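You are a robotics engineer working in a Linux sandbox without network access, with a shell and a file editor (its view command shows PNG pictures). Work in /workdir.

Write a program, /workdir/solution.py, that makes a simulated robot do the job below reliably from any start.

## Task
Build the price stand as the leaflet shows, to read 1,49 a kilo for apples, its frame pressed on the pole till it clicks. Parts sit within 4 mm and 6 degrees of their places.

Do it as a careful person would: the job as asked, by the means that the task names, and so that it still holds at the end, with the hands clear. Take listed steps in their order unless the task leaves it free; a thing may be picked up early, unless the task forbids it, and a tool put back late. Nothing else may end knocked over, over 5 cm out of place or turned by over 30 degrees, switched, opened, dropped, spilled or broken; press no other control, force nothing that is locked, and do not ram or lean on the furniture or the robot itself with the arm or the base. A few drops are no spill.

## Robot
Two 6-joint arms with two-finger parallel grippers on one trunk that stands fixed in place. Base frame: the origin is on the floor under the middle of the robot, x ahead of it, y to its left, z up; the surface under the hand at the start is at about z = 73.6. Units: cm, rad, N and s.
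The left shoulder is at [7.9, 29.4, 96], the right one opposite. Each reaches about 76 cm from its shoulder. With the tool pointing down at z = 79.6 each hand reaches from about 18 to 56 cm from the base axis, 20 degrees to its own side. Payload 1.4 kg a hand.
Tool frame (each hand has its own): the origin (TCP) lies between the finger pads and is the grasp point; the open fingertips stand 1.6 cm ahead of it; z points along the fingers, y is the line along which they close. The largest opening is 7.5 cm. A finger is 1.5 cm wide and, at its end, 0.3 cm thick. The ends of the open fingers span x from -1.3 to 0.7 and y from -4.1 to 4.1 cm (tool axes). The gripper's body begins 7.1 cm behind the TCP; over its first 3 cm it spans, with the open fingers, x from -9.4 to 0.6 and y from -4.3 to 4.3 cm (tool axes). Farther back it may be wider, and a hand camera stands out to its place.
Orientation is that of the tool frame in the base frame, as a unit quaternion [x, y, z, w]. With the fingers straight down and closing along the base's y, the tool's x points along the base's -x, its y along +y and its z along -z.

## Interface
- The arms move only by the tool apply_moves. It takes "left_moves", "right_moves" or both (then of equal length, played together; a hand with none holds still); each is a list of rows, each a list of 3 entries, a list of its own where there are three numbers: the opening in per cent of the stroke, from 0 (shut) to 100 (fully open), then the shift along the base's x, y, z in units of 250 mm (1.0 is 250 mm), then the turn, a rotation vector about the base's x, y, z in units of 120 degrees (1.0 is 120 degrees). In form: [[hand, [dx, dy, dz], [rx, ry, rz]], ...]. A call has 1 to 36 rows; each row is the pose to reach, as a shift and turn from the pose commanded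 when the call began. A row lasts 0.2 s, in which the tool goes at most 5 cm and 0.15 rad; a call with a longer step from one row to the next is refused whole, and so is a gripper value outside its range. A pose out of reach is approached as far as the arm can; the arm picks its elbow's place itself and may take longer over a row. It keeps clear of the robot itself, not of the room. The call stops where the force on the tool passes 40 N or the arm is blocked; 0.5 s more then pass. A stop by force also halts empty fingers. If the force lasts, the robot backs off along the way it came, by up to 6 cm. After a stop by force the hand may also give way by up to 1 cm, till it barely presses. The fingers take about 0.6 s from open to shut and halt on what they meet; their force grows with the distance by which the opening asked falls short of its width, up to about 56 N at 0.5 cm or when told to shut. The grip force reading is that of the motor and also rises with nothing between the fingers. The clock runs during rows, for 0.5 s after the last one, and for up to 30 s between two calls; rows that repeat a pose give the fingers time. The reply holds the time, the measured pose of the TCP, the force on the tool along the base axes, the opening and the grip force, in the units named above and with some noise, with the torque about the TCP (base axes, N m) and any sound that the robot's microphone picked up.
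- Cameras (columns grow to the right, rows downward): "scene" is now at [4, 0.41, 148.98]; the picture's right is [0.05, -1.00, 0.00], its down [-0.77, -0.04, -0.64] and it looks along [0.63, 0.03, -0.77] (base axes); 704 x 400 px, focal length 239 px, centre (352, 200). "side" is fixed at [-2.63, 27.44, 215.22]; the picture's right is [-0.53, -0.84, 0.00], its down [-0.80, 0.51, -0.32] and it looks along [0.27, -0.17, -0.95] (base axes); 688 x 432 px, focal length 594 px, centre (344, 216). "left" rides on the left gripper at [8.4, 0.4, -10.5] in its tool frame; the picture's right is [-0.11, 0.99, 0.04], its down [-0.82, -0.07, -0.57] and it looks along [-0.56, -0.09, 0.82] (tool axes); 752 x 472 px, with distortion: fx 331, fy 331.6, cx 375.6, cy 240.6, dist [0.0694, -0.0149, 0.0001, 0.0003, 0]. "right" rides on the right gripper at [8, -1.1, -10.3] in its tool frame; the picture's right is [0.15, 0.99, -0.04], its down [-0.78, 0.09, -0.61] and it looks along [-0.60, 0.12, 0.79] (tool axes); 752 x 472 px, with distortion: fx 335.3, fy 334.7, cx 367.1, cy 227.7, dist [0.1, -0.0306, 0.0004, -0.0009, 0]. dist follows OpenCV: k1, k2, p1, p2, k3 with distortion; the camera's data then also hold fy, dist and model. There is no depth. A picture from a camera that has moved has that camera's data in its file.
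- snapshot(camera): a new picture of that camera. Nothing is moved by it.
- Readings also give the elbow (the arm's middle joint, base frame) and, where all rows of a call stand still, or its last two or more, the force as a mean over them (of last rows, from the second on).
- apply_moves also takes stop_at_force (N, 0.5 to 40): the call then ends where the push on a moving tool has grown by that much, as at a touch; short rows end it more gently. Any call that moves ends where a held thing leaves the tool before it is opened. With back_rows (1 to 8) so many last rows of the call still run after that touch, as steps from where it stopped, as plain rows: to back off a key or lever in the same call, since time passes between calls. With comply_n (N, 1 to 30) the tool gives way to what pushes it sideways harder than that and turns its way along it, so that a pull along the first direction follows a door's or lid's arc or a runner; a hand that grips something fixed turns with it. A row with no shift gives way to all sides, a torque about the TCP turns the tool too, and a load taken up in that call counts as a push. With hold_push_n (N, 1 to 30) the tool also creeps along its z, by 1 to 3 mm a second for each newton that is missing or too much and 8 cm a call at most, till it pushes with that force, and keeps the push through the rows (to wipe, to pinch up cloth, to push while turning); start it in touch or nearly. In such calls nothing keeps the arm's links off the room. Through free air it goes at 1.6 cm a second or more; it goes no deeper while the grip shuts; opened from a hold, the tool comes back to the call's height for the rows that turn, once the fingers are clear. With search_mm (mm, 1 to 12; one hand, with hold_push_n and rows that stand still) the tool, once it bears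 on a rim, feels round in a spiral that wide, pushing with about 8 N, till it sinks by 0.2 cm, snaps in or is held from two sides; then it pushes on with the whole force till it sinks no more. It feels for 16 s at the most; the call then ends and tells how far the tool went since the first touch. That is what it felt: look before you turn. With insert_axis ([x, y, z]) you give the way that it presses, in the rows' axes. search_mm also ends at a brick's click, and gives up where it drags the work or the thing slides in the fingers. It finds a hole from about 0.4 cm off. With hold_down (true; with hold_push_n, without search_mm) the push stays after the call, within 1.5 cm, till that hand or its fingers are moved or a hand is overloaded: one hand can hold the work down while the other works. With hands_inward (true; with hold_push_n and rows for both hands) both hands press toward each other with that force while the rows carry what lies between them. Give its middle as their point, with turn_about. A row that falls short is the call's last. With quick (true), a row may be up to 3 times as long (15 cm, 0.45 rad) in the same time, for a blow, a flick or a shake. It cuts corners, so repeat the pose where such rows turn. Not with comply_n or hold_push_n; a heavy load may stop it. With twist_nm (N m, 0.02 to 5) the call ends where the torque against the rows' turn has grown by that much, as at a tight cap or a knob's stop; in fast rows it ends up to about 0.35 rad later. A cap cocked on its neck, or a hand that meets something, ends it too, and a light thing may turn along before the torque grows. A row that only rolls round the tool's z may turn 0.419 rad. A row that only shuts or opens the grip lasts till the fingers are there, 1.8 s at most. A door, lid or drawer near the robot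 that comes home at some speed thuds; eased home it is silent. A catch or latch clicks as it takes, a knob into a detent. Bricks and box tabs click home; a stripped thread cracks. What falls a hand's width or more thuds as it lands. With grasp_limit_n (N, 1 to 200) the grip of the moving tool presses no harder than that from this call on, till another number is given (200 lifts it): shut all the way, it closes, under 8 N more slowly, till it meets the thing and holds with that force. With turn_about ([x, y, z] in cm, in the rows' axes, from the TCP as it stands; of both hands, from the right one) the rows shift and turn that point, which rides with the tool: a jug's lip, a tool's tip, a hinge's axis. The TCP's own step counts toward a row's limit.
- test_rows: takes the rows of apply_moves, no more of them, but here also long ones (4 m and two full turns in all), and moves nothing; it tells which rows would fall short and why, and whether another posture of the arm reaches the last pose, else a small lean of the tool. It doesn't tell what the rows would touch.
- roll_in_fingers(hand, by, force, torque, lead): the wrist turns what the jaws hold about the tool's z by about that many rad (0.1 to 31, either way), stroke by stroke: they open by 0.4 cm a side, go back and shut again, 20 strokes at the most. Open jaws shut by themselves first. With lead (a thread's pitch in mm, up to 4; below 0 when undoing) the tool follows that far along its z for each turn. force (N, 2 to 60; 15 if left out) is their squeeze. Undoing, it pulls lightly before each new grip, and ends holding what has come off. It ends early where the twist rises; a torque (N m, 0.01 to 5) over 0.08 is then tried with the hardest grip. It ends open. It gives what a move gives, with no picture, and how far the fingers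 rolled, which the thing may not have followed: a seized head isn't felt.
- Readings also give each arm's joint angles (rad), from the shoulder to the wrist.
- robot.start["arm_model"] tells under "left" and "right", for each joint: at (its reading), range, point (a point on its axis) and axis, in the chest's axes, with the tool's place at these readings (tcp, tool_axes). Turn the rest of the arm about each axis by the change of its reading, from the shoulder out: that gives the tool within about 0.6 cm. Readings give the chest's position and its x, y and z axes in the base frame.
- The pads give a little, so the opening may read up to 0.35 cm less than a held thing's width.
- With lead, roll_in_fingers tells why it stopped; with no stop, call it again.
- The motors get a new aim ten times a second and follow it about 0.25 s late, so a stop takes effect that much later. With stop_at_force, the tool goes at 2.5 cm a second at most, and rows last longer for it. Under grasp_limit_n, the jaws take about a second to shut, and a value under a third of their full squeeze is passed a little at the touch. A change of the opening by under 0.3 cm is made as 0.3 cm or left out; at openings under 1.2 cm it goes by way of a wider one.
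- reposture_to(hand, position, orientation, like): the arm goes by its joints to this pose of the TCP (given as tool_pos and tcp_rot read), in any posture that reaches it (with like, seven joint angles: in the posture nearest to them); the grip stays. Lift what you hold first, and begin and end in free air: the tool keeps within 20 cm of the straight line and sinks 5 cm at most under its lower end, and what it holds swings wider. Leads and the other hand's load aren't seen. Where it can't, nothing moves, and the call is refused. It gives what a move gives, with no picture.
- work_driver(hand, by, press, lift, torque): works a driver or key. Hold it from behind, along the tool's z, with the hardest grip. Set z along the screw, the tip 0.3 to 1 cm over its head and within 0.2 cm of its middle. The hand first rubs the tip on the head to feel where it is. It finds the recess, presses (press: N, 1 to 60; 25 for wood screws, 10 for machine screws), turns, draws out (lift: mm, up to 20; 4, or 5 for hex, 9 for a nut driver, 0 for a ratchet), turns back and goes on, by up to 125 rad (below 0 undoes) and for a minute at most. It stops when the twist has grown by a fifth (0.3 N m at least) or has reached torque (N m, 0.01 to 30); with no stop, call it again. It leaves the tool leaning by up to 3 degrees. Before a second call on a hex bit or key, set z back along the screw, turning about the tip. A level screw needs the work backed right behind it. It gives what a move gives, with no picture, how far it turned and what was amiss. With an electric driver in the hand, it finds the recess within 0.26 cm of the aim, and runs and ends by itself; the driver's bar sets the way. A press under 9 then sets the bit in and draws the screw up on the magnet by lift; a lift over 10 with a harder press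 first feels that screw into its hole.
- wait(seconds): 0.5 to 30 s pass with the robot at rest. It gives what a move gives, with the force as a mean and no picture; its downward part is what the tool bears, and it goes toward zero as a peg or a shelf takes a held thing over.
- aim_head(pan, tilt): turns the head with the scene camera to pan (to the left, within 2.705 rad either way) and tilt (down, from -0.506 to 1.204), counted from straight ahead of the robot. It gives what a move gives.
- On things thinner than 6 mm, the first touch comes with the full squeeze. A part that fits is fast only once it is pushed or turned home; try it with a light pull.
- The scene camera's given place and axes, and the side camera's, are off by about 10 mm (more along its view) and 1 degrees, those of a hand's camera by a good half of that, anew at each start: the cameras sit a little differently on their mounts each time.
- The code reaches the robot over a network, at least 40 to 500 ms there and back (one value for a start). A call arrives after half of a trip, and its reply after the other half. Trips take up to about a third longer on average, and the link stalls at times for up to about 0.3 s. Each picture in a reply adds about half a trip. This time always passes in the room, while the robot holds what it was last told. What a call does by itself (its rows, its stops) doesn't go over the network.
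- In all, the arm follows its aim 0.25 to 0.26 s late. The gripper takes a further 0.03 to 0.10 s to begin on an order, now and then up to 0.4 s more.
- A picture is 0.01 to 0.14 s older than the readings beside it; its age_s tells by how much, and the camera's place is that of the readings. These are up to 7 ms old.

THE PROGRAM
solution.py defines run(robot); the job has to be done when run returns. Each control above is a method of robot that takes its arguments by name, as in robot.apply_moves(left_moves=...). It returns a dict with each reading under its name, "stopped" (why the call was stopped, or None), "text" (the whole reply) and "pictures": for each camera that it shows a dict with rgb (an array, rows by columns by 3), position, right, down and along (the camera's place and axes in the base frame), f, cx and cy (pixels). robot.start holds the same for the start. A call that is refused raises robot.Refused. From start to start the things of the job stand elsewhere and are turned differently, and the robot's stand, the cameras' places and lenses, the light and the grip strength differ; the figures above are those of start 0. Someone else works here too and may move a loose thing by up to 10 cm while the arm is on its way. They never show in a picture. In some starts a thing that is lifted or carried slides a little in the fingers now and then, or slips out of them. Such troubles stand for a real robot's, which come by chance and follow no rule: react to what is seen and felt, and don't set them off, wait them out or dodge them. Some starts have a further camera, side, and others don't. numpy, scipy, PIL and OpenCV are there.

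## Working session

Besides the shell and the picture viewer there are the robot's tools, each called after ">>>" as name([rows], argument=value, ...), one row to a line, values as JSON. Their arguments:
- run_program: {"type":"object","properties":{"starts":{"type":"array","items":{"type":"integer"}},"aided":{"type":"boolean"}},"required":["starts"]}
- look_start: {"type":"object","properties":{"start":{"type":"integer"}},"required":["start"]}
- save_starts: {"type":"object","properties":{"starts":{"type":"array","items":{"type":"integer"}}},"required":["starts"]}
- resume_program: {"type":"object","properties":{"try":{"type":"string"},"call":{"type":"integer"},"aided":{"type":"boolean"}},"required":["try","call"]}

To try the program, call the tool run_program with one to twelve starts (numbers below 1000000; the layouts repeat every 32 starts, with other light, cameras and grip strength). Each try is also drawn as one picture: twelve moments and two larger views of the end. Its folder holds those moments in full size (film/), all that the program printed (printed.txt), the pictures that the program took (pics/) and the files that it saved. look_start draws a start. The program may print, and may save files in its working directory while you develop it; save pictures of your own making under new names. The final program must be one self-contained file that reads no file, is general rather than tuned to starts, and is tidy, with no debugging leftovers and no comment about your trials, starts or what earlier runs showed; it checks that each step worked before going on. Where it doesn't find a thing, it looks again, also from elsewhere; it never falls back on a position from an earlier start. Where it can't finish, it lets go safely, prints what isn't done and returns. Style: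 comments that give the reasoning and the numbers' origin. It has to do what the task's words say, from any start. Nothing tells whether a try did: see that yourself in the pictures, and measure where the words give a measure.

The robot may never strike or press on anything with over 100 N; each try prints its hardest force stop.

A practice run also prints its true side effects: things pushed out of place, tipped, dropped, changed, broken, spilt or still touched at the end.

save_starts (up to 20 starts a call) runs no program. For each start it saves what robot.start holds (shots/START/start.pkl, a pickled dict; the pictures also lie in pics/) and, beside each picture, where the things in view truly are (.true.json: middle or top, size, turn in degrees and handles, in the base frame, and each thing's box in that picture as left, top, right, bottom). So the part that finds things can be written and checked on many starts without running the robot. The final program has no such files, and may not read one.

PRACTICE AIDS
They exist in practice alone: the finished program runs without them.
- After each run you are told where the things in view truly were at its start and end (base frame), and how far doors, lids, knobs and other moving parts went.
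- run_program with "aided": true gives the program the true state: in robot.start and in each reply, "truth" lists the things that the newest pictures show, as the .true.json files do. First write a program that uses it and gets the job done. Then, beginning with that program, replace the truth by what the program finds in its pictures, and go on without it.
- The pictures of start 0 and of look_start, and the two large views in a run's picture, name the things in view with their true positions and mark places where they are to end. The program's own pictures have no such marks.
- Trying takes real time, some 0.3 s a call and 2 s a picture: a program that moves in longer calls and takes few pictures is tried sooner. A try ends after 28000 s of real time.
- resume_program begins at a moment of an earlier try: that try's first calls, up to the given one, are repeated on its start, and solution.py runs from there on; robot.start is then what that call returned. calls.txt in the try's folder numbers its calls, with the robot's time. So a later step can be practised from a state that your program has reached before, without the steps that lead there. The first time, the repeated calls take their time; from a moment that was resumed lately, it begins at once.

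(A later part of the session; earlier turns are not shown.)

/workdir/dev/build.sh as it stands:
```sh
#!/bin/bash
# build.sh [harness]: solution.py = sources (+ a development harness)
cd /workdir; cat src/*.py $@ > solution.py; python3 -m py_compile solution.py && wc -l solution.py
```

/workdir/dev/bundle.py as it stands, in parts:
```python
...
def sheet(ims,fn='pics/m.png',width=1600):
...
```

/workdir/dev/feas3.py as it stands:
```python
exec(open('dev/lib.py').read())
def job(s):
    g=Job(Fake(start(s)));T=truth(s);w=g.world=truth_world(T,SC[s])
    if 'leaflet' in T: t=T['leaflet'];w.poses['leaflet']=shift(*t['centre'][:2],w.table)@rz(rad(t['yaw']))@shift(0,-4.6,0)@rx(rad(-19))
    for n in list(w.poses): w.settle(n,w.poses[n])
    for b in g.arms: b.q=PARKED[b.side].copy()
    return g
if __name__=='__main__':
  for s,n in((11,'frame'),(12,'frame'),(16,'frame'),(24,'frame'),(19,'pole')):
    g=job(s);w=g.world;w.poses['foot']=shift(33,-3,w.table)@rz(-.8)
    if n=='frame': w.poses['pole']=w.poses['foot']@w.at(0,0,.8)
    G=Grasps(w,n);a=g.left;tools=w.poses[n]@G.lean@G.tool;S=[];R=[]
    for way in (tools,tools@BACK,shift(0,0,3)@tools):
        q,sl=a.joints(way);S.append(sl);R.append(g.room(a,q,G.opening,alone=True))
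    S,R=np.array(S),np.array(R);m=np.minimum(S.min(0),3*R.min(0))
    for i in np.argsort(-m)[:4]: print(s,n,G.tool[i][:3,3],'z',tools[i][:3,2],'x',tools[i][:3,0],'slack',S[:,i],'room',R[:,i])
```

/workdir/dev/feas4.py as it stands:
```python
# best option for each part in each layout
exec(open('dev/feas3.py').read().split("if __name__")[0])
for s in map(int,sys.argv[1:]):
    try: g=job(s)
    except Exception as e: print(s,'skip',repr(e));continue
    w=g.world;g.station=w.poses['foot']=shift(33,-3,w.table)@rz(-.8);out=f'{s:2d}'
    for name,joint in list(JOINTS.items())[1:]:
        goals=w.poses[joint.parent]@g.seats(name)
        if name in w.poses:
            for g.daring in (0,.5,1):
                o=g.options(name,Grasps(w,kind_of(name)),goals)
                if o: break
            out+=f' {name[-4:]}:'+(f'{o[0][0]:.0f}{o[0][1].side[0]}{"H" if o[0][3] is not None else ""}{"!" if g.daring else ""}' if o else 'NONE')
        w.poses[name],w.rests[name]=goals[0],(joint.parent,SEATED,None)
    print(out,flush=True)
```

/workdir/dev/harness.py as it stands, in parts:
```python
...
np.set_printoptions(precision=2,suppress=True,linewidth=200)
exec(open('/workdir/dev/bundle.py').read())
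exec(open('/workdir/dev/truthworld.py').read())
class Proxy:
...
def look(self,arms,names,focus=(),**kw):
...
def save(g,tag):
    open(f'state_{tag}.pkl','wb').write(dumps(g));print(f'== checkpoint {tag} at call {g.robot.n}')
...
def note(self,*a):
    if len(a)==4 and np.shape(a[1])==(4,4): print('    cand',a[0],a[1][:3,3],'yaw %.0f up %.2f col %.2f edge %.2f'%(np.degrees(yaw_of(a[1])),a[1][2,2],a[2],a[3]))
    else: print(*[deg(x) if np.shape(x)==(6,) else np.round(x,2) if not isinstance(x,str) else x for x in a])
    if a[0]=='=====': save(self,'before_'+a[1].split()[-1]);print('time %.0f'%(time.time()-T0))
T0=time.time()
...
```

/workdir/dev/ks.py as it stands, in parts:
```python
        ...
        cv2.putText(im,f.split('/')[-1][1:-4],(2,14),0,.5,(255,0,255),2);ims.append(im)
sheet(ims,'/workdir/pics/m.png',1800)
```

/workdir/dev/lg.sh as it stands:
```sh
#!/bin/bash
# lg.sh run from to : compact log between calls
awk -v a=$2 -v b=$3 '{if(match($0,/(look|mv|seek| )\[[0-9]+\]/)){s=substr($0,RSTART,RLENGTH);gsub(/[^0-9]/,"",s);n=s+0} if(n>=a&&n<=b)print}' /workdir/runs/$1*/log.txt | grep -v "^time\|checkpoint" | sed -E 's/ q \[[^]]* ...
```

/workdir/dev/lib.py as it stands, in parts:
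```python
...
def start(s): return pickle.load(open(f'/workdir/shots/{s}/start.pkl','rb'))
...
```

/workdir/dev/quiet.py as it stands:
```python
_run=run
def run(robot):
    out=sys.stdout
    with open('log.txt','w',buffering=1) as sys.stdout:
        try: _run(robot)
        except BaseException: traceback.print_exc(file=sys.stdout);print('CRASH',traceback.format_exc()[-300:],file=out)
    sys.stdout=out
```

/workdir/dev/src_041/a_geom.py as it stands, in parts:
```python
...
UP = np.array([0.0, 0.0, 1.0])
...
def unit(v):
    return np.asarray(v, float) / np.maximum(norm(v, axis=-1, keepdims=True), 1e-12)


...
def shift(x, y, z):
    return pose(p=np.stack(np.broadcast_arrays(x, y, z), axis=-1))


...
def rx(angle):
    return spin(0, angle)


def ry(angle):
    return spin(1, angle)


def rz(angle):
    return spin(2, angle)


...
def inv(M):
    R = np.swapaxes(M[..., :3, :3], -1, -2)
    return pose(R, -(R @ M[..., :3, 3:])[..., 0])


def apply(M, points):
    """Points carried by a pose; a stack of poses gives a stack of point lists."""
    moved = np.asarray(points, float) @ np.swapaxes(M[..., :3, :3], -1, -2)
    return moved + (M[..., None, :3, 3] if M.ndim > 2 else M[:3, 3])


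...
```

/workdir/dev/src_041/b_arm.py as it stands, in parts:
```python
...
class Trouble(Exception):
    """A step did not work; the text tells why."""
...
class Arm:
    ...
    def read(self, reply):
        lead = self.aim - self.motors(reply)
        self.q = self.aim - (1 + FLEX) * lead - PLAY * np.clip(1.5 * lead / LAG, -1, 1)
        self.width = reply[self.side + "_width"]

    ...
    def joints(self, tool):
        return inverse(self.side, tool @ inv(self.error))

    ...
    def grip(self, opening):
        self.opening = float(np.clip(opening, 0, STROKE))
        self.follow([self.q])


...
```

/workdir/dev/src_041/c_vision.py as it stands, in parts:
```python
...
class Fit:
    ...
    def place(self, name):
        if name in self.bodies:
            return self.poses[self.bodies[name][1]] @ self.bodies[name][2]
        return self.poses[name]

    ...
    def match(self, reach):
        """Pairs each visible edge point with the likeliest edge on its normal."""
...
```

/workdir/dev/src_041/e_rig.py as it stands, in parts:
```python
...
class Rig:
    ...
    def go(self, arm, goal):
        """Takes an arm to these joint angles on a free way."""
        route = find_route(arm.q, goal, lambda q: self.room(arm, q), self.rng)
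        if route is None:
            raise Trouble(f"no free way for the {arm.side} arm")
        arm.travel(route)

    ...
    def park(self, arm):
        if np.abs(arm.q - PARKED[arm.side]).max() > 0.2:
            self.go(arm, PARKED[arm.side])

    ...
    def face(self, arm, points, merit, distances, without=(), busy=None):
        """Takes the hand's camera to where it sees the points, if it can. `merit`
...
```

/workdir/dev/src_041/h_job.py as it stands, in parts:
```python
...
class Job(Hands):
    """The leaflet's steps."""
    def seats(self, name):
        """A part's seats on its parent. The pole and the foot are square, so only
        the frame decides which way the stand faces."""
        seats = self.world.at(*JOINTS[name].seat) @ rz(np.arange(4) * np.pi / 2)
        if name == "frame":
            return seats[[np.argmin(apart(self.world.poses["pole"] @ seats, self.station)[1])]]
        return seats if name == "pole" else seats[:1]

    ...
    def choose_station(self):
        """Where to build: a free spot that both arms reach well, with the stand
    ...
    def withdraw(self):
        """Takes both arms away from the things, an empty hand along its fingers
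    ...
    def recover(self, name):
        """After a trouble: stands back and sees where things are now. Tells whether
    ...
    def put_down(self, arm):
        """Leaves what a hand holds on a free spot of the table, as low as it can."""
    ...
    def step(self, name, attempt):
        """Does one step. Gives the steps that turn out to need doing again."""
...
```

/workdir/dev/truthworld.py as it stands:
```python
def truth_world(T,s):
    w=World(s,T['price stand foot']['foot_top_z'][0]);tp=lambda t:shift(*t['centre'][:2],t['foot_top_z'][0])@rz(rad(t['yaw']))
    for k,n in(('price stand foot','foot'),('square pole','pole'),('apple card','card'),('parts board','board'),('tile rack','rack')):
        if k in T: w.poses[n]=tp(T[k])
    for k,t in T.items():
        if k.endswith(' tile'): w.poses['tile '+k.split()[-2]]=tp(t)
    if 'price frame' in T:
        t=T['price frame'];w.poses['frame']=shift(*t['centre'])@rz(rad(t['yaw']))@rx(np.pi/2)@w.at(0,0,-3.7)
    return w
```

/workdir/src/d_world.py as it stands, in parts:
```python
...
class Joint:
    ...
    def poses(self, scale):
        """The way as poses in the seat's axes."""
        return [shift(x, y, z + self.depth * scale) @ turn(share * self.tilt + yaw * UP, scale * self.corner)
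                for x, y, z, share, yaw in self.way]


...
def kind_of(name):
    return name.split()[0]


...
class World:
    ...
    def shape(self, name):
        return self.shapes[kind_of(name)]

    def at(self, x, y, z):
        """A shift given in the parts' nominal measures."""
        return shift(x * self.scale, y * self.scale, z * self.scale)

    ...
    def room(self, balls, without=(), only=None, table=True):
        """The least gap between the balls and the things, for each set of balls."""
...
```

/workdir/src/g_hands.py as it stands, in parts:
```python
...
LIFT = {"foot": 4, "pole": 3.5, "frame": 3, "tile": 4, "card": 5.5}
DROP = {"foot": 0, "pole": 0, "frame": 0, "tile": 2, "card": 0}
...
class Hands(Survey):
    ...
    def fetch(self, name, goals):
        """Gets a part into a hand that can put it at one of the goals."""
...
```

```bash
cd /workdir; sed -i 's/w=g.world;g.station=w.poses\[.foot.\]=shift(33,-3,w.table)@rz(-.8);out=f.{s:2d}./w=g.world;t=time.time();g.choose_station();w.poses["foot"]=g.station;out=f"{s:2d} {g.station[:2,3]} {np.degrees(yaw_of(g.station)):.0f} {time.time()-t:.0f}s"/' dev/feas4.py; (python3 dev/feas4.py $(seq 0 15) > /tmp/a.txt 2>&1 &  python3 dev/feas4.py $(seq 16 31) > /tmp/b.txt 2>&1; wait); cat /tmp/a.txt /tmp/b.txt
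```

```text
 0 [28.  8.] -45 5s pole:2l rame:8lH  one:2r four:2r nine:2r kilo:2r card:2l
 1 [32. -2.] -45 4s pole:2l rame:8lH  one:2r four:2r nine:2r kilo:2r card:3l
 2 [28. -4.] -45 5s pole:2l rame:7lH  one:2r four:3r nine:2r kilo:2r card:2l
 3 [30.  2.] -25 4s pole:2l rame:8lH  one:2r four:2r nine:2r kilo:2r card:4l
 4 [28.  2.] -45 4s pole:2l rame:8lH  one:2r four:2r nine:2r kilo:2r card:5l
 5 [33.  -2.8] -91 5s pole:2l rame:8lH  one:2r four:2r nine:2r kilo:2r card:3l
 6 [28.  6.] -65 4s pole:2l rame:8lH  one:2r four:2r nine:2r kilo:2r card:6l
 7 [28.  8.] -45 4s pole:2l rame:8rH  one:2r four:5r nine:2r kilo:3r card:5l
 8 [28. -4.] -45 5s pole:2l rame:7lH  one:2r four:2r nine:2r kilo:2r card:5l
 9 [30. -2.] -45 5s pole:2l rame:8lH  one:2r four:2r nine:2r kilo:2r card:2l
10 [28.  0.] -65 4s pole:2l rame:8lH  one:2r four:2r nine:2r kilo:2r card:6lH
11 [28.  4.] -45 4s pole:2l rame:12lH  one:2r four:2r nine:2r kilo:2r card:2l
12 [32.  0.] -25 4s pole:2l rame:13lH  one:2r four:5r nine:2r kilo:5r card:5l
13 [28. -2.] -45 5s pole:2l rame:8lH  one:2r four:2r nine:2r kilo:2r card:3l
14 [28.  8.] -45 5s pole:2l rame:9lH  one:2r four:2r nine:2r kilo:2l card:2l
15 [28. -4.] -45 4s pole:2l rame:7lH  one:3r four:2r nine:2r kilo:2r card:9lH
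16 [28.  2.] -45 4s pole:2l rame:13lH  one:2r four:2r nine:2r kilo:2r card:3l
17 [28. 10.] -45 4s pole:2l rame:8lH  one:2r four:2r nine:2l kilo:3r card:12l
18 [28.  0.] -65 5s pole:2l rame:8lH  one:2r four:2r nine:2r kilo:2r card:2l
19 [ 28. -10.] -65 5s pole:7l rame:8lH  one:2r four:2r nine:2r kilo:2r card:2l
20 [28.  2.] -65 4s pole:2l rame:7lH  one:2r four:2r nine:2r kilo:2r card:7lH
21 [32.  0.] -65 4s pole:3l rame:8lH  one:2r four:2r nine:2r kilo:2r card:12rH
22 [28.  0.] -65 5s pole:2l rame:8lH  one:2r four:2r nine:2r kilo:2r card:3l
23 [35.7  6.3] -86 4s pole:2l rame:8lH  one:3r four:3r nine:2l kilo:7l card:2l
24 [28.  6.] -45 4s pole:2l rame:12lH  one:2r four:2r nine:2r kilo:2r card:3l
25 [32.  6.] -65 4s pole:2l rame:8lH  one:3r four:2r nine:2r kilo:2r card:8lH
26 [28.  4.] -25 5s pole:2l rame:8lH  one:2r four:2r nine:2r kilo:2r card:6l
27 [28. -4.] -45 4s pole:2l rame:7lH  one:2r four:2r nine:2r kilo:2r card:3l
28 [28.  4.] -45 5s pole:2l rame:7lH  one:2r four:3r nine:2r kilo:2r card:3l
29 [ 41.4 -11.5] -19 4s pole:2l rame:8lH  one:2r four:2r nine:2r kilo:2r card:3l
30 [28.  4.] -25 4s pole:2l rame:8lH  one:3r four:3r nine:2r kilo:3r card:8l
31 [28. -6.] -45 4s pole:2l rame:8lH  one:2r four:2r nine:2r kilo:3r card:2l
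```

```bash
cd /workdir; cat > dev/x_fall.py <<'E'
# development only: lets parts go on their way and fetches them again, without building
def run(robot):
    g=Job(Proxy(robot));rng=np.random.default_rng(int(abs(robot.start['left_tool_pos'][0])*100))
    for k in range(3):
        try: g.step('survey',k);break
        except Trouble as e: print('Trouble with the survey:',e)
    g.choose_station();w=g.world;real=w.poses['foot']
    def goals(name):
        if name=='pole': return g.station@g.seats(name)
        return g.station@w.at(0,0,7.8)@g.seats(name)
    tile=['tile one','tile four','tile nine','tile kilo'][rng.integers(4)]
    for name,n in ((tile,3),('pole',2)):
        g.note('=====',name);home=w.poses[name];g.daring=0
        try:
            arm=g.fetch(name,goals(name))
            for k in range(n):
                g.note('=====',name+str(k))
                M=shift(0,0,LIFT[kind_of(name)]+1)@home;d=rng.uniform(3,12)
                M=shift(*d*unit(unit(goals(name)[0][:3,3]-M[:3,3])+rng.normal(0,.3,3)*[1,1,0]))@M
                c=M@rz(rng.uniform(-3.1,3.1,200))@rx(rng.normal(0,.3,200))@ry(rng.normal(0,.3,200))@inv(arm.in_hand);q,sl=arm.joints(c)
                g.go(arm,q[np.argmax(np.minimum(np.minimum(sl,g.room(arm,q)),1.5))])
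                arm.grip(arm.width+2);arm.grip(0);print('Trouble with the DROP:',name)
                for attempt in range(1,5):
                    try:
                        g.daring=.5*min(attempt,2);g.recover(name);arm=g.fetch(name,goals(name));break
                    except Trouble as e: print('Trouble with the x:',e)
                else: raise Trouble('GAVE UP')
                if name!='pole':
                    M=g.place(name)
                    for side in (-1,1):
                        if g.face(arm.other,apply(M,[[0,0,0],[0,0,4]]),lambda u:3*side*u@M[:3,1],(18,23),[name]):
                            g.look([arm,arm.other],[name],[name]);break
                    g.park(arm.other)
            g.put_down(arm);w.poses.pop(name);w.rests.pop(name)
        except Trouble as e:
            print('Trouble with the x:',e);g.withdraw()
            for a in g.arms:
                if a.held: g.put_down(a)
    save(g,'end');print('time %.0f'%(time.time()-T0),'calls',g.robot.n)
E
dev/build.sh dev/harness.py dev/x_fall.py dev/quiet.py; cat dev/sum.sh
```

```text
2273 solution.py
#!/bin/bash
cd /workdir; date
for d in runs/$1*; do echo -n "${d#runs/}: "; grep -E "^(=====|height|try|station|Trouble|\w+Error|Not done)|NOTE|calls" $d/log.txt | sed -E 's/^try 2 \[.* -[12]\.[0-9]* *\]$//; s/^height -?0(\.[01][0-9]*)?$//; s/^try 12$//; s/.*NOTE \[.heard: snap.\]//; s/apply_moves: NOTE//; s/===== (tile )?(..).*/|\2/; s/Trouble with the [a-z ]*:/!/; s/ +/ /g' | grep -v '^$' | cut -c1-130 | tr '\n' ' '; echo; done
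```

>>> run_program(starts=[217,218,219,220,221,222])

```text
start 217: the program ran to its end; ended at 594 s after 217 calls; force stops 0; side effects: none; picture: runs/042_start217/film.png
truly, at the start (base frame, cm): price stand foot middle [40.7, 9.7, 76.0], turned -117.0 degrees; square pole middle [52.5, 23.0, 79.5], turned 160.0 degrees; figure one tile middle [38.8, -28.0, 78.2], turned -84.0 degrees; figure four tile middle [46.2, -27.2, 78.2], turned -84.0 degrees; figure nine tile middle [37.3, -14.4, 78.2], turned -84.0 degrees; kilo tile middle [44.7, -13.6, 78.2], turned -84.0 degrees; apple card middle [60.9, 34.6, 81.3], turned -108.0 degrees; price frame middle [34.0, 47.2, 75.5], turned 100.0 degrees; figure seven tile middle [38.1, -21.2, 78.2], turned -84.0 degrees; figure six tile middle [45.4, -20.4, 78.2], turned -84.0 degrees; tile rack middle [41.7, -20.8, 75.8], turned -84.0 degrees; parts board middle [55.9, 33.2, 76.1], turned -108.0 degrees
truly, at the end (base frame, cm): price stand foot middle [40.7, 9.7, 76.0], turned -117.0 degrees; square pole middle [45.4, 19.0, 75.1], turned 17.0 degrees; figure one tile middle [38.8, -28.0, 78.2], turned -84.0 degrees; figure four tile middle [46.2, -27.2, 78.2], turned -84.0 degrees; figure nine tile middle [40.2, -10.2, 75.4], turned -173.0 degrees; kilo tile middle [44.7, -13.6, 78.2], turned -84.0 degrees; apple card middle [60.9, 34.6, 81.3], turned -108.0 degrees; price frame middle [34.0, 46.5, 75.5], turned 101.0 degrees; figure seven tile middle [38.1, -21.2, 78.2], turned -84.0 degrees

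start 218: the program ran to its end; ended at 669 s after 290 calls; force stops 1, the hardest at 41 N; side effects: none; picture: runs/042_start218/film.png
truly, at the start (base frame, cm): price stand foot middle [34.3, -1.9, 76.4], turned -10.0 degrees; square pole middle [52.3, 16.7, 79.9], turned 71.0 degrees; figure one tile middle [29.5, -28.6, 78.6], turned -94.0 degrees; figure four tile middle [36.8, -29.1, 78.6], turned -94.0 degrees; figure nine tile middle [30.5, -15.0, 78.6], turned -94.0 degrees; kilo tile middle [37.8, -15.5, 78.6], turned -94.0 degrees; apple card middle [58.4, 26.6, 81.7], turned -101.0 degrees; price frame middle [34.3, 20.8, 75.9], turned -35.0 degrees; figure seven tile middle [30.0, -21.8, 78.6], turned -94.0 degrees; figure six tile middle [37.3, -22.3, 78.6], turned -94.0 degrees; tile rack middle [33.6, -22.0, 76.2], turned -94.0 degrees; leaflet middle [65.9, -16.0, 88.2], turned -92.0 degrees; parts board middle [53.7, 24.7, 76.5], turned -101.0 degrees
truly, at the end (base frame, cm): price stand foot middle [34.3, -1.9, 76.4], turned -10.0 degrees; square pole middle [25.4, -44.2, 75.6], turned 2.0 degrees; figure one tile middle [29.5, -28.6, 78.6], turned -94.0 degrees; figure four tile middle [36.8, -29.1, 78.6], turned -94.0 degrees; figure nine tile middle [30.5, -15.1, 78.6], turned -94.0 degrees; kilo tile middle [24.3, -14.2, 76.8], turned 135.0 degrees; apple card middle [58.5, 26.7, 81.7], turned -101.0 degrees; price frame middle [34.3, 20.8, 75.9], turned -35.0 degrees; figure seven tile middle [29.7, -21.7, 78.6], turned -94.0 degrees; figure six tile middle [37.3, -22.3, 78.6], turned -94.0 degrees; tile rack middle [33.6, -22.0, 76.2], turned -94.0 degrees

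start 219: the program ran to its end; ended at 794 s after 350 calls; force stops 0; side effects: price one on the floor; picture: runs/042_start219/film.png
truly, at the start (base frame, cm): price stand foot middle [57.8, 8.3, 76.2], turned 93.0 degrees; square pole middle [52.2, 20.1, 79.7], turned 105.0 degrees; figure one tile middle [47.0, -27.9, 78.4], turned -85.0 degrees; figure four tile middle [54.3, -27.2, 78.4], turned -85.0 degrees; figure nine tile middle [45.7, -14.3, 78.4], turned -85.0 degrees; kilo tile middle [53.0, -13.6, 78.4], turned -85.0 degrees; apple card middle [53.1, 34.3, 81.6], turned -76.0 degrees; price frame middle [40.2, 40.1, 76.6], turned -22.0 degrees; parts board middle [49.6, 30.5, 76.3], turned -76.0 degrees; figure seven tile middle [46.3, -21.1, 78.4], turned -85.0 degrees; tile rack middle [50.0, -20.8, 76.0], turned -85.0 degrees; figure six tile middle [53.6, -20.4, 78.4], turned -85.0 degrees
truly, at the end (base frame, cm): price stand foot middle [57.8, 8.3, 76.2], turned 93.0 degrees; square pole middle [26.0, -44.8, 75.4], turned -90.0 degrees; figure one tile middle [23.7, -21.2, 0.9], turned 164.0 degrees; figure four tile middle [55.5, -27.1, 78.4], turned -84.0 degrees; figure nine tile middle [46.6, -14.2, 78.4], turned -84.0 degrees; kilo tile middle [54.1, -13.5, 78.4], turned -84.0 degrees; apple card middle [53.1, 34.3, 81.6], turned -76.0 degrees; price frame middle [40.2, 40.1, 76.6], turned -22.0 degrees; parts board middle [49.6, 30.5, 76.3], turned -76.0 degrees

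start 220: the program ran to its end; ended at 707 s after 273 calls; force stops 0; side effects: none; picture: runs/042_start220/film.png
truly, at the start (base frame, cm): price stand foot middle [37.5, 8.4, 75.1], turned 11.0 degrees; square pole middle [41.3, 20.2, 78.6], turned 69.0 degrees; figure one tile middle [49.3, -28.9, 77.3], turned -46.0 degrees; figure four tile middle [54.5, -23.9, 77.3], turned -46.0 degrees; figure nine tile middle [39.9, -19.3, 77.3], turned -46.0 degrees; kilo tile middle [45.1, -14.3, 77.3], turned -46.0 degrees; apple card middle [50.0, 31.1, 80.4], turned -111.0 degrees; price frame middle [37.3, 36.4, 75.3], turned 11.0 degrees; figure seven tile middle [44.6, -24.1, 77.3], turned -46.0 degrees; figure six tile middle [49.8, -19.1, 77.3], turned -46.0 degrees; tile rack middle [47.2, -21.6, 74.9], turned -46.0 degrees; parts board middle [45.1, 30.0, 75.2], turned -111.0 degrees; leaflet middle [67.7, 12.1, 86.9], turned -89.0 degrees
truly, at the end (base frame, cm): price stand foot middle [37.5, 8.4, 75.1], turned 11.0 degrees; square pole middle [33.2, 17.7, 74.7], turned 21.0 degrees; figure one tile middle [26.8, -33.6, 73.8], turned 0.0 degrees; figure four tile middle [54.8, -23.7, 77.3], turned -46.0 degrees; figure nine tile middle [40.0, -19.4, 77.3], turned -46.0 degrees; kilo tile middle [45.3, -14.1, 77.3], turned -46.0 degrees; apple card middle [50.0, 31.1, 80.4], turned -111.0 degrees; price frame middle [37.3, 36.4, 75.3], turned 11.0 degrees; parts board middle [45.1, 30.0, 75.2], turned -111.0 degrees; figure seven tile middle [44.5, -24.2, 77.2], turned -46.0 degrees

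start 221: the program ran to its end; ended at 855 s after 320 calls; force stops 0; side effects: none; picture: runs/042_start221/film.png
truly, at the start (base frame, cm): price stand foot middle [41.4, -11.5, 75.3], turned -19.0 degrees; square pole middle [48.9, 9.4, 79.0], turned 106.0 degrees; figure one tile middle [45.3, -39.4, 77.6], turned -42.0 degrees; figure four tile middle [50.6, -33.6, 77.6], turned -42.0 degrees; figure nine tile middle [34.3, -29.8, 77.6], turned -42.0 degrees; kilo tile middle [39.9, -23.6, 77.6], turned -42.0 degrees; apple card middle [51.3, 24.4, 81.0], turned -82.0 degrees; price frame middle [38.3, 23.9, 75.5], turned 42.0 degrees; figure seven tile middle [39.7, -34.7, 77.6], turned -42.0 degrees; figure six tile middle [45.3, -28.5, 77.6], turned -42.0 degrees; tile rack middle [42.5, -31.6, 75.1], turned -42.0 degrees; parts board middle [47.2, 20.8, 75.4], turned -82.0 degrees
truly, at the end (base frame, cm): price stand foot middle [41.4, -11.5, 75.3], turned -19.0 degrees; square pole middle [26.6, -30.0, 74.4], turned 90.0 degrees; figure one tile middle [45.3, -39.4, 77.6], turned -42.0 degrees; figure four tile middle [50.6, -33.6, 77.6], turned -42.0 degrees; figure nine tile middle [34.3, -29.9, 77.6], turned -42.0 degrees; kilo tile middle [25.3, -21.0, 75.7], turned 43.0 degrees; apple card middle [51.3, 24.4, 81.0], turned -82.0 degrees; price frame middle [38.3, 23.9, 75.5], turned 42.0 degrees; figure seven tile middle [39.7, -34.7, 77.6], turned -42.0 degrees; tile rack middle [42.5, -31.6, 75.1], turned -42.0 degrees; figure six tile middle [45.3, -28.5, 77.6], turned -42.0 degrees

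start 222: the program ran to its end; ended at 592 s after 242 calls; force stops 0; side effects: none; picture: runs/042_start222/film.png
truly, at the start (base frame, cm): price stand foot middle [48.9, 5.4, 76.6], turned -101.0 degrees; square pole middle [57.9, 24.0, 80.4], turned 105.0 degrees; figure one tile middle [45.8, -26.8, 78.9], turned -71.0 degrees; figure four tile middle [53.4, -24.1, 78.9], turned -71.0 degrees; figure nine tile middle [40.9, -12.7, 78.9], turned -71.0 degrees; kilo tile middle [48.8, -9.9, 78.9], turned -71.0 degrees; apple card middle [60.5, 39.3, 82.4], turned -82.0 degrees; price frame middle [46.4, 27.8, 76.7], turned -20.0 degrees; figure seven tile middle [43.4, -19.7, 78.9], turned -71.0 degrees; tile rack middle [47.2, -18.4, 76.3], turned -71.0 degrees; figure six tile middle [51.2, -17.0, 78.9], turned -71.0 degrees; parts board middle [56.3, 35.6, 76.7], turned -82.0 degrees
truly, at the end (base frame, cm): price stand foot middle [48.9, 5.4, 76.6], turned -101.0 degrees; square pole middle [26.7, -26.5, 75.6], turned -90.0 degrees; figure one tile middle [34.5, -18.1, 75.1], turned -92.0 degrees; figure four tile middle [53.6, -23.9, 78.9], turned -72.0 degrees; figure nine tile middle [41.3, -12.2, 78.9], turned -72.0 degrees; kilo tile middle [49.2, -9.6, 78.9], turned -72.0 degrees; apple card middle [60.5, 39.3, 82.4], turned -82.0 degrees; price frame middle [46.5, 28.4, 76.7], turned -21.0 degrees; figure seven tile middle [43.6, -19.4, 78.9], turned -72.0 degrees; parts board middle [56.3, 35.6, 76.7], turned -82.0 degrees
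```

```bash
cd /workdir; sed -i "s/| grep -v '^\$'/| grep -v '^\$' | grep -v \"\\\\['stops so far: [0-9]*'\\\\]\"/" dev/sum.sh; dev/sum.sh 042 | sed 's/Trouble with the DROP: [a-z]* \?[a-z]*//g'
```

```text
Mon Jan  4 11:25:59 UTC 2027
042_start217: |ni |ni  |ni  ! the tile nine can't be found ! the tile nine can't be found ! the tile nine can't be found ! the tile nine can't be found ! GAVE UP |po |po ! the pole can't be seen where expected ! no hand can reach the pole |po ! the pole can't be seen where expected ! the pole can't be seen where expected ! no hand can reach the pole ! the pole can't be seen where expected ! GAVE UP time 688 calls 217 
042_start218: |ki |ki  |ki  ! the right hand can't reach that far |ki  |po |po  [210] ['stopped in row 9 (left hand): the force on the tool passed its limit at 41 N (the readings are from after the stop); the  ! the left arm was stopped (stopped in row 9 (left hand): the force on the tool passed its limit at 41 N (the readings are from af |po  820 calls 290 
042_start219: |on |on  |on  |on  ! the fingers didn't close on the tile one as they should ! the fingers didn't close on the tile one as they should ! the fingers didn't close on the tile one as they should  [255] ['heard: thud, thud'] |po |po |po  898 calls 350 
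042_start220: |on |on  |on  ! the tile one can't be seen where expected |on  |po |po ! the pole can't be seen where expected ! the pole can't be seen where expected ! the pole can't be seen where expected ! the pole can't be seen where expected ! GAVE UP time 891 calls 273 
042_start221: |ki |ki  ! the tile kilo can't be seen where expected |ki  ! the tile kilo can't be found ! the tile kilo can't be found ! the tile kilo can't be seen where expected |ki  |po |po |po  961 calls 320 
042_start222: |on |on  ! the tile one can't be seen where expected ! the fingers didn't close on the tile one as they should ! the fingers didn't close on the tile one as they should ! the fingers didn't close on the tile one as they should ! GAVE UP |po |po |po  [146] ['stopped in row 11 (left hand): the held thing left the tool; the commanded pose is now the measured one'] ! the left arm was stopped (stopped in row 11 (left hand): the held thing left the tool; the commanded pose is now the measured on ! the fingers didn't close on the pole as they should ! the fingers didn't close on the pole as they should ! the pole can't be seen where expected ! GAVE UP time 688 calls 242 
```

```bash
cd /workdir; cat > dev/tr.sh <<'E'
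#!/bin/bash
# tr.sh run : each trouble with the last call number before it
for d in /workdir/runs/$1*; do echo "${d##*/}"; awk '{if(match($0,/(look|mv|seek| )\[[0-9]+\]/)){s=substr($0,RSTART,RLENGTH);gsub(/[^0-9]/,"",s);n=s+0} if($0~/^Trouble/){sub(/Trouble with the /,""); print "  ",n,substr($0,1,70)}}' $d/log.txt; done
E
chmod +x dev/tr.sh; dev/tr.sh 042 | tr '\n' ';' | sed 's/  */ /g; s/x: the //g; s/ where expected//g; s/as they should//g; s/042_/\n/g'
```

```text
start217; 24 DROP: tile nine; 80 DROP: tile nine; 94 tile nine can't be found; 107 tile nine can't be found; 120 tile nine can't be found; 133 tile nine can't be found; 133 x: GAVE UP; 147 DROP: pole; 156 pole can't be seen; 163 x: no hand can reach the pole; 188 DROP: pole; 197 pole can't be seen; 204 pole can't be seen; 209 x: no hand can reach the pole; 216 pole can't be seen; 216 x: GAVE UP;
start218; 23 DROP: tile kilo; 73 DROP: tile kilo; 107 right hand can't reach that far; 123 DROP: tile kilo; 193 DROP: pole; 210 left arm was stopped (stopped in row 9 (left hand): the force o; 238 DROP: pole;
start219; 24 DROP: tile one; 75 DROP: tile one; 123 DROP: tile one; 150 fingers didn't close on the tile one ; 176 fingers didn't close on the tile one ; 198 fingers didn't close on the tile one ; 269 DROP: pole; 296 DROP: pole;
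start220; 24 DROP: tile one; 85 DROP: tile one; 116 tile one can't be seen; 148 DROP: tile one; 223 DROP: pole; 232 pole can't be seen; 241 pole can't be seen; 263 pole can't be seen; 272 pole can't be seen; 272 x: GAVE UP;
start221; 23 DROP: tile kilo; 33 tile kilo can't be seen; 79 DROP: tile kilo; 94 tile kilo can't be found; 108 tile kilo can't be found; 152 tile kilo can't be seen; 167 DROP: tile kilo; 242 DROP: pole; 290 DROP: pole;
start222; 27 DROP: tile one; 41 tile one can't be seen; 64 fingers didn't close on the tile one ; 83 fingers didn't close on the tile one ; 102 fingers didn't close on the tile one ; 102 x: GAVE UP; 117 DROP: pole; 124 DROP: pole; 146 left arm was stopped (stopped in row 11 (left hand): the held t; 188 fingers didn't close on the pole ; 214 fingers didn't close on the pole ; 229 pole can't be seen; 229 x: GAVE UP;
```

```bash
cd /workdir; cat > dev/ks2.py <<'E'
# ks2.py height run:from-to[:filter] ... : sheet of the debug drawings
import sys,glob,cv2,numpy as np
exec(open('/workdir/dev/bundle.py').read())
h=int(sys.argv[1]);ims=[]
for a in sys.argv[2:]:
    run,rg,*flt=a.split(':');r,s=run.split('/');d=f'/workdir/runs/{r}_start{s}';lo,hi=map(int,(rg.split('-')*2)[:2])
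    for f in sorted(glob.glob(f'{d}/k*.jpg')):
        b=f.split('/')[-1][1:-4]
        if lo<=int(b[:3])<=hi and (not flt or (b[3]=='s')==(flt[0]=='s')):
            im=cv2.imread(f)[...,::-1];k=min(h/im.shape[0],1.5*h/im.shape[1],1.5);im=cv2.resize(im,None,fx=k,fy=k,interpolation=cv2.INTER_AREA).copy()
            cv2.putText(im,s+':'+b,(2,14),0,.5,(255,0,255),2);ims.append(im)
sheet(ims,'/workdir/pics/m.png',1800)
E
python3 dev/ks2.py 300 042/217:80-94:s 042/217:150-163 042/217:190-216
```

```text
(no output)
```

View /workdir/pics/m.png

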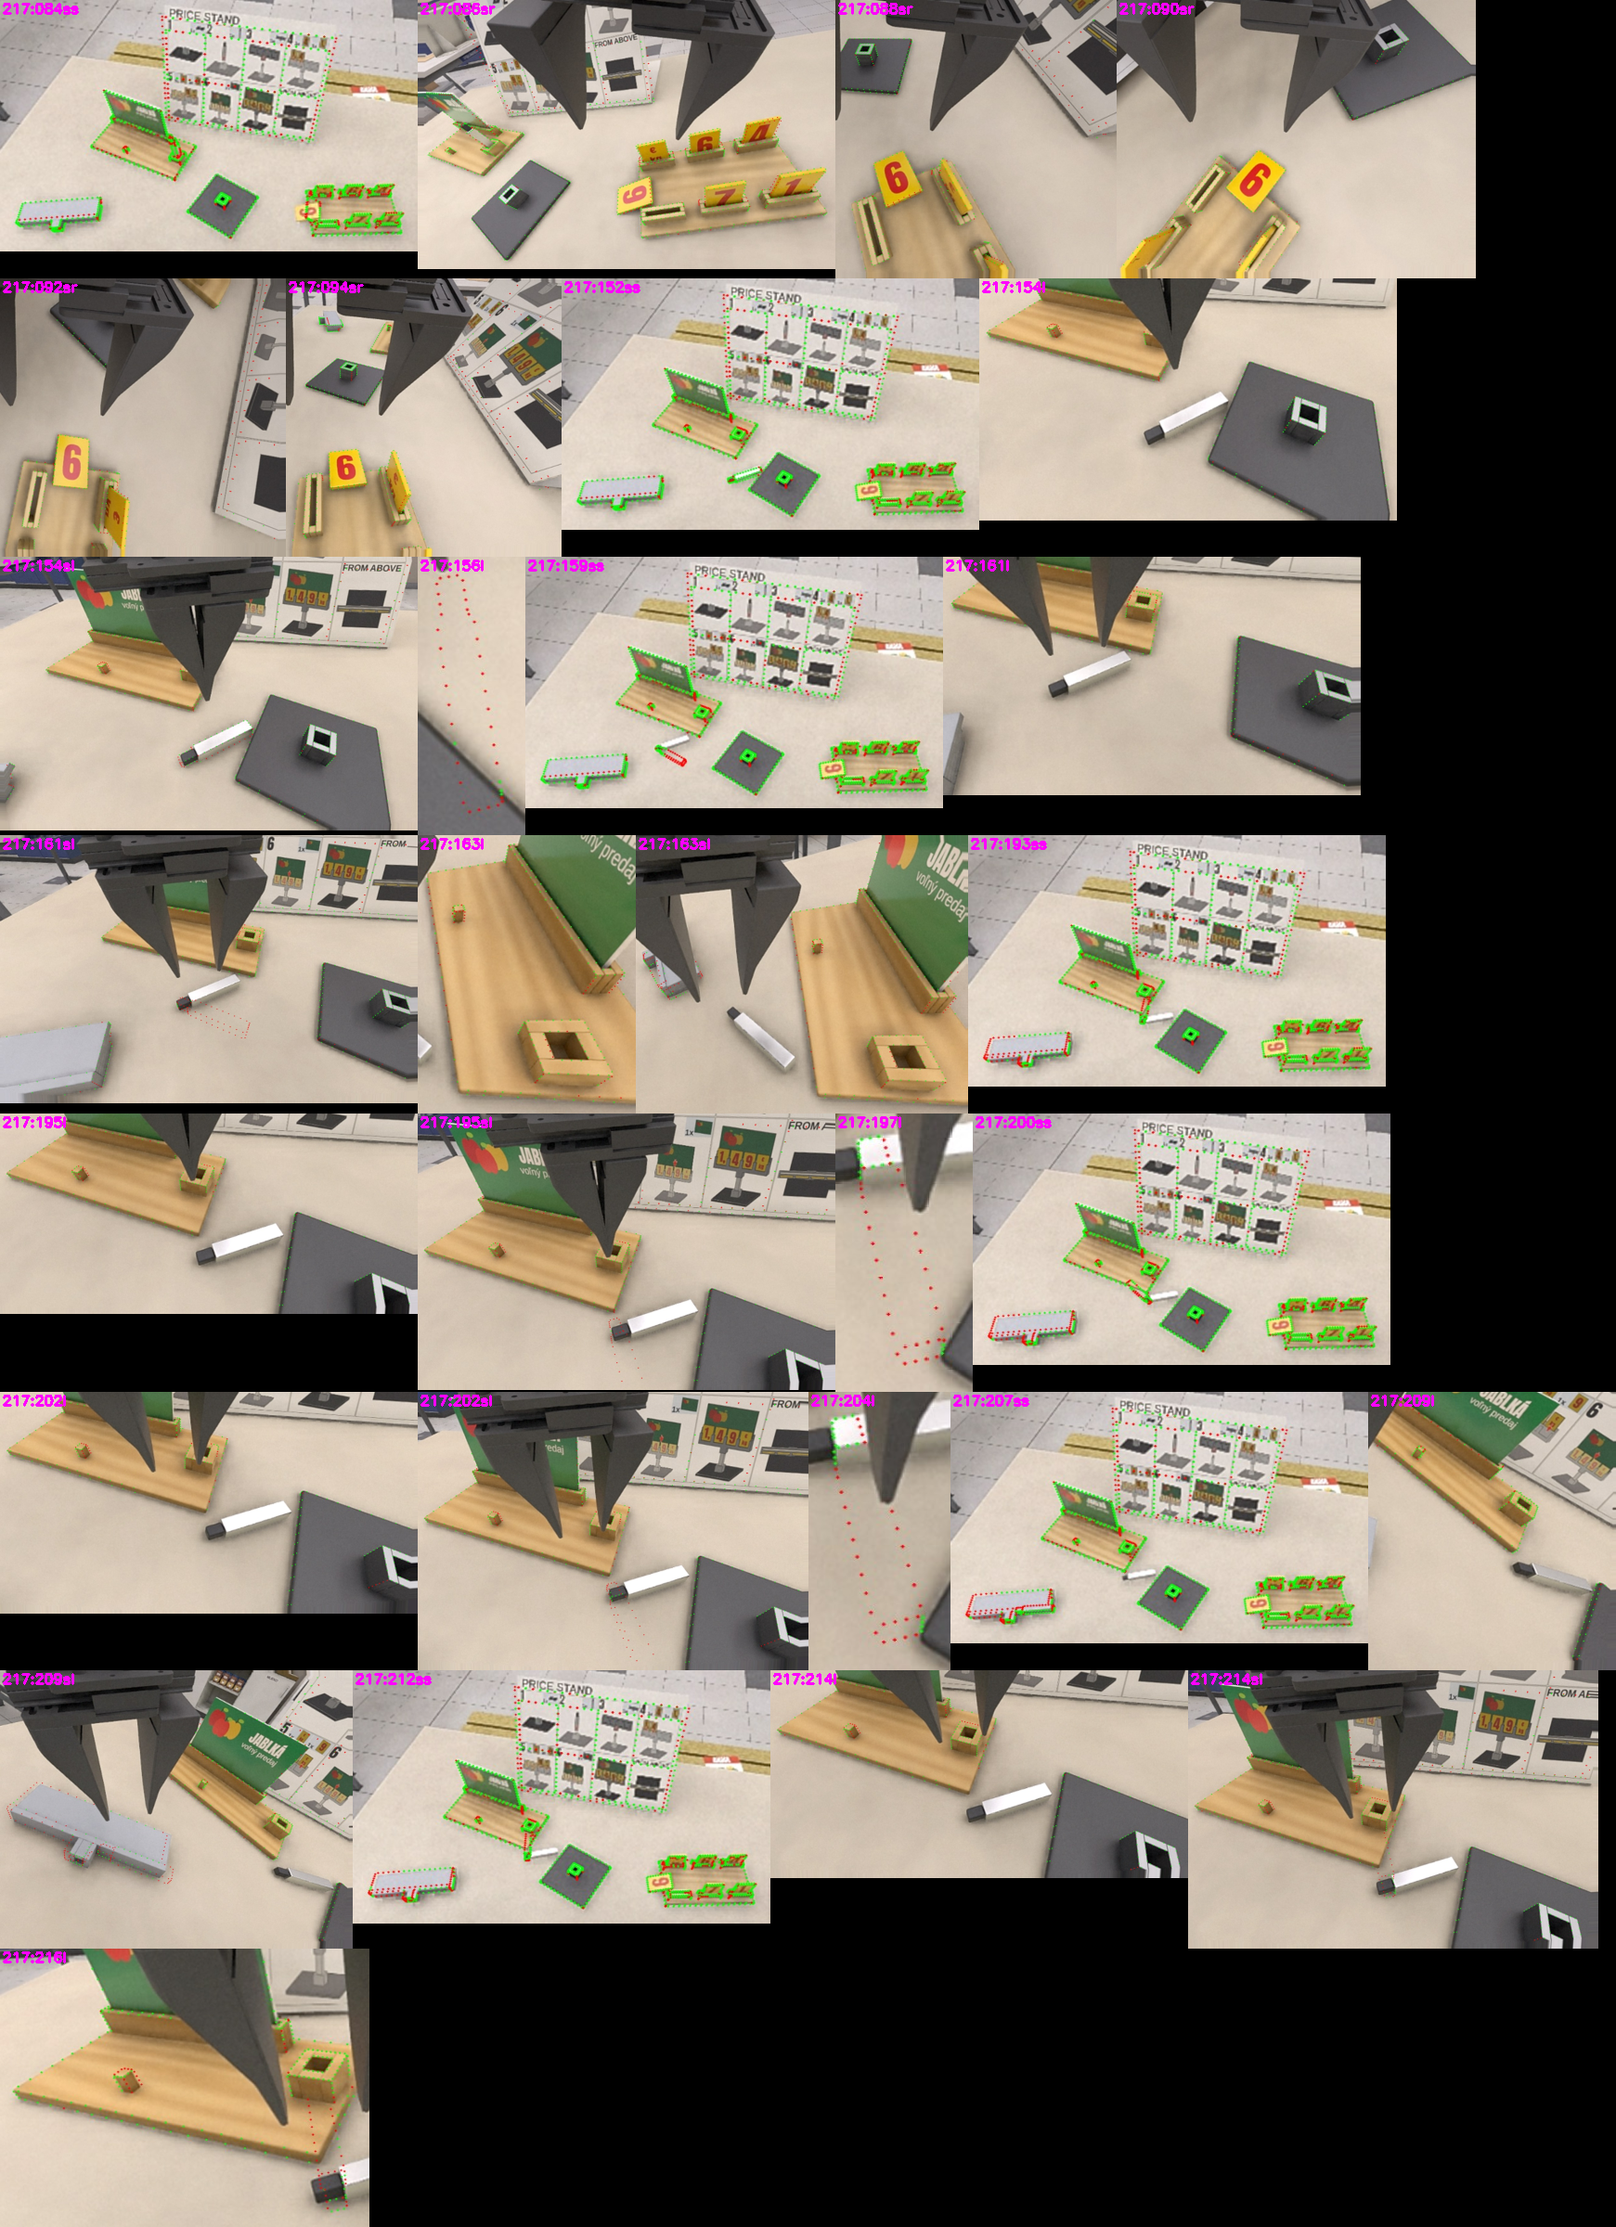

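```bash
cd /workdir; dev/lg.sh 042_start219 138 150 170 | grep -v cand; dev/lg.sh 042_start222 56 64 170 | grep -v cand; dev/lg.sh 042_start222 178 188 170 | grep -v cand; dev/lg.sh 042_start218 203 210 170 | grep -v cand; python3 dev/ks2.py 260 042/219:140-150 042/219:240-256 042/222:36-41 042/222:54-64 042/222:140-146 042/222:178-188 042/222:222-229 042/218:204-210
```

```text
 mv[138] r trace 2.5 miss [-0.0 0.1 -0.0] F [1.4, 0.1, 1.3]
 look[139] r S[0.8] one:0.8 dr[-0.0 0.0 0.0 -0.0 -0.0 0.0] d_tile one[0.0 -0.2 -0.0 0.1 -0.3 0.1]
 mv[140] r settle 0.4 miss [-0.1 -0.0 -0.1] F [2.3, 0.0, -1.3]
 mv[141] r trace 3.4 miss [0.1 0.1 1.0] F [-2.8, 0.6, 8.0]
 look[142] r S[0.8] one:0.8 dr[0.0 0. 0.0 -0.0 0. -0.0] d_tile one[0.0 -0.0 0.0 -0.0 0.1 -0.1]
 mv[143] r settle 1.0 miss [0.0 -0.0 0.9] F [-3.5, 0.6, 9.3]
 mv[144] r settle 1.0 miss [0.0 0.0 0.9] F [-5.1, 0.9, 11.8]
 mv[145] r settle 1.0 miss [0.0 0.0 1.] F [-4.9, -0.9, 13.2]
 mv[146] r settle 1.0 miss [0.0 0.0 0.9] F [-6.6, -0.1, 15.2]
 mv[147] r settle 1.0 miss [0.1 0.0 0.9] F [-6.6, 0.4, 14.6]
 mv[149] r grip 0.0 miss [-0. 0.0 0.0] F [-0.6, 0.1, 0.1]
 mv[150] r grip 0.0 miss [-0.0 0.0 -0.] F [-1.3, 0.1, 3.4]
Trouble with the x: the fingers didn't close on the tile one as they should
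 look[56] r S[0.8] one:0.8 dr[-0.0 -0. -0.0 -0.0 -0.0 -0.0] d_tile one[-0.0 -0.0 0.0 0.0 -0.2 0.2]
 mv[57] r settle 1.4 miss [0.1 0.1 1.3] F [-7.2, -4.6, 16.0]
 mv[58] r settle 1.3 miss [0.1 0.1 1.2] F [-7.9, -4.7, 16.7]
 mv[59] r settle 1.3 miss [0.1 0.1 1.2] F [-9.6, -4.5, 19.0]
 mv[60] r settle 1.3 miss [0.1 0.2 1.2] F [-8.1, -4.9, 18.8]
 mv[61] r settle 1.3 miss [0.1 0.2 1.3] F [-9.0, -5.6, 20.0]
 mv[63] r grip 0.0 miss [0.1 0.1 0.0] F [-0.9, -0.4, 0.6]
 mv[64] r grip 0.0 miss [0.0 -0.0 -0.0] F [-0.8, -1.1, 1.6]
Trouble with the x: the fingers didn't close on the tile one as they should
 look[178] r+l S[0.7] pole:0.78/0.7 dr[0.2 0.3 0.2 -0.7 -0.7 -0.6] dl[-0.3 0.3 -0. 0.6 -1.0 -0.3] d_pole[-0.3 -0.0 0.3 1.2 -0.1 -0.7]
 mv[179] r trace 1.3 miss [0.1 0.1 -0.5] F [-2.1, -1.6, -0.7]
 look[181] r+l S[0.24, 0.7] pole:0.84/0.7 dr[-0.0 -0.1 -0.2 0.3 0.2 -0.1] dl[0.0 -0.0 -0.0 0.0 0.0 -0.0] d_pole[0.1 0.2 0.1 1.1 -0.2 0.0]
 mv[182] r settle 0.4 miss [-0.0 0.0 0.0] F [0.7, -1.4, 0.2]
 mv[183] r trace 3.5 miss [0.1 0.0 -0.4] F [-2.4, -2.7, -0.9]
 look[185] r+l S[0.7] pole:0.79/0.7 dr[0.0 0. -0.1 -0.3 -0.0 0.0] dl[0.0 -0. -0.0 0.0 -0.0 0.0] d_pole[-0.0 0. 0. 0.1 0.3 -0.0]
 mv[186] r settle 0.4 miss [0.0 0.0 -0.0] F [-1.9, -2.2, 0.6]
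 mv[187] r grip 0.0 miss [0.0 -0.0 0.1] F [-2.5, -2.0, 0.6]
 mv[188] r grip 0.0 miss [-0.0 0.0 0.] F [-0.3, -2.2, 0.4]
Trouble with the x: the fingers didn't close on the pole as they should
 mv[203] l trace 4.1 miss [-0.3 0.4 -0.0] F [0.4, 3.0, 5.7]
 look[204] l S[0.7] pole:0.7 dl[0.0 0. -0.0 0.0 0.0 -0.] d_pole[0. -0.2 -0.0 1.0 -0.2 0.1]
 mv[205] l settle 0.7 miss [-0.3 0.4 0.4] F [-2.8, 4.0, 7.8]
 mv[206] l settle 0.7 miss [-0.2 0.3 0.5] F [-3.0, 3.8, 9.1]
 mv[207] l settle 0.7 miss [-0.1 0.3 0.5] F [-2.9, 5.3, 11.7]
 mv[208] l settle 0.7 miss [-0.1 0.3 0.6] F [-3.3, 5.4, 13.4]
 mv[209] l settle 0.7 miss [-0.1 0.3 0.6] F [-3.0, 6.1, 15.7]
 [210] apply_moves: NOTE ['stopped in row 9 (left hand): the force on the tool passed its limit at 41 N (the readings are from after the stop); the commanded pose is now 
Trouble with the x: the left arm was stopped (stopped in row 9 (left hand): the force on the tool passed its limit at 41 N (the readings are from after the stop); the com
```

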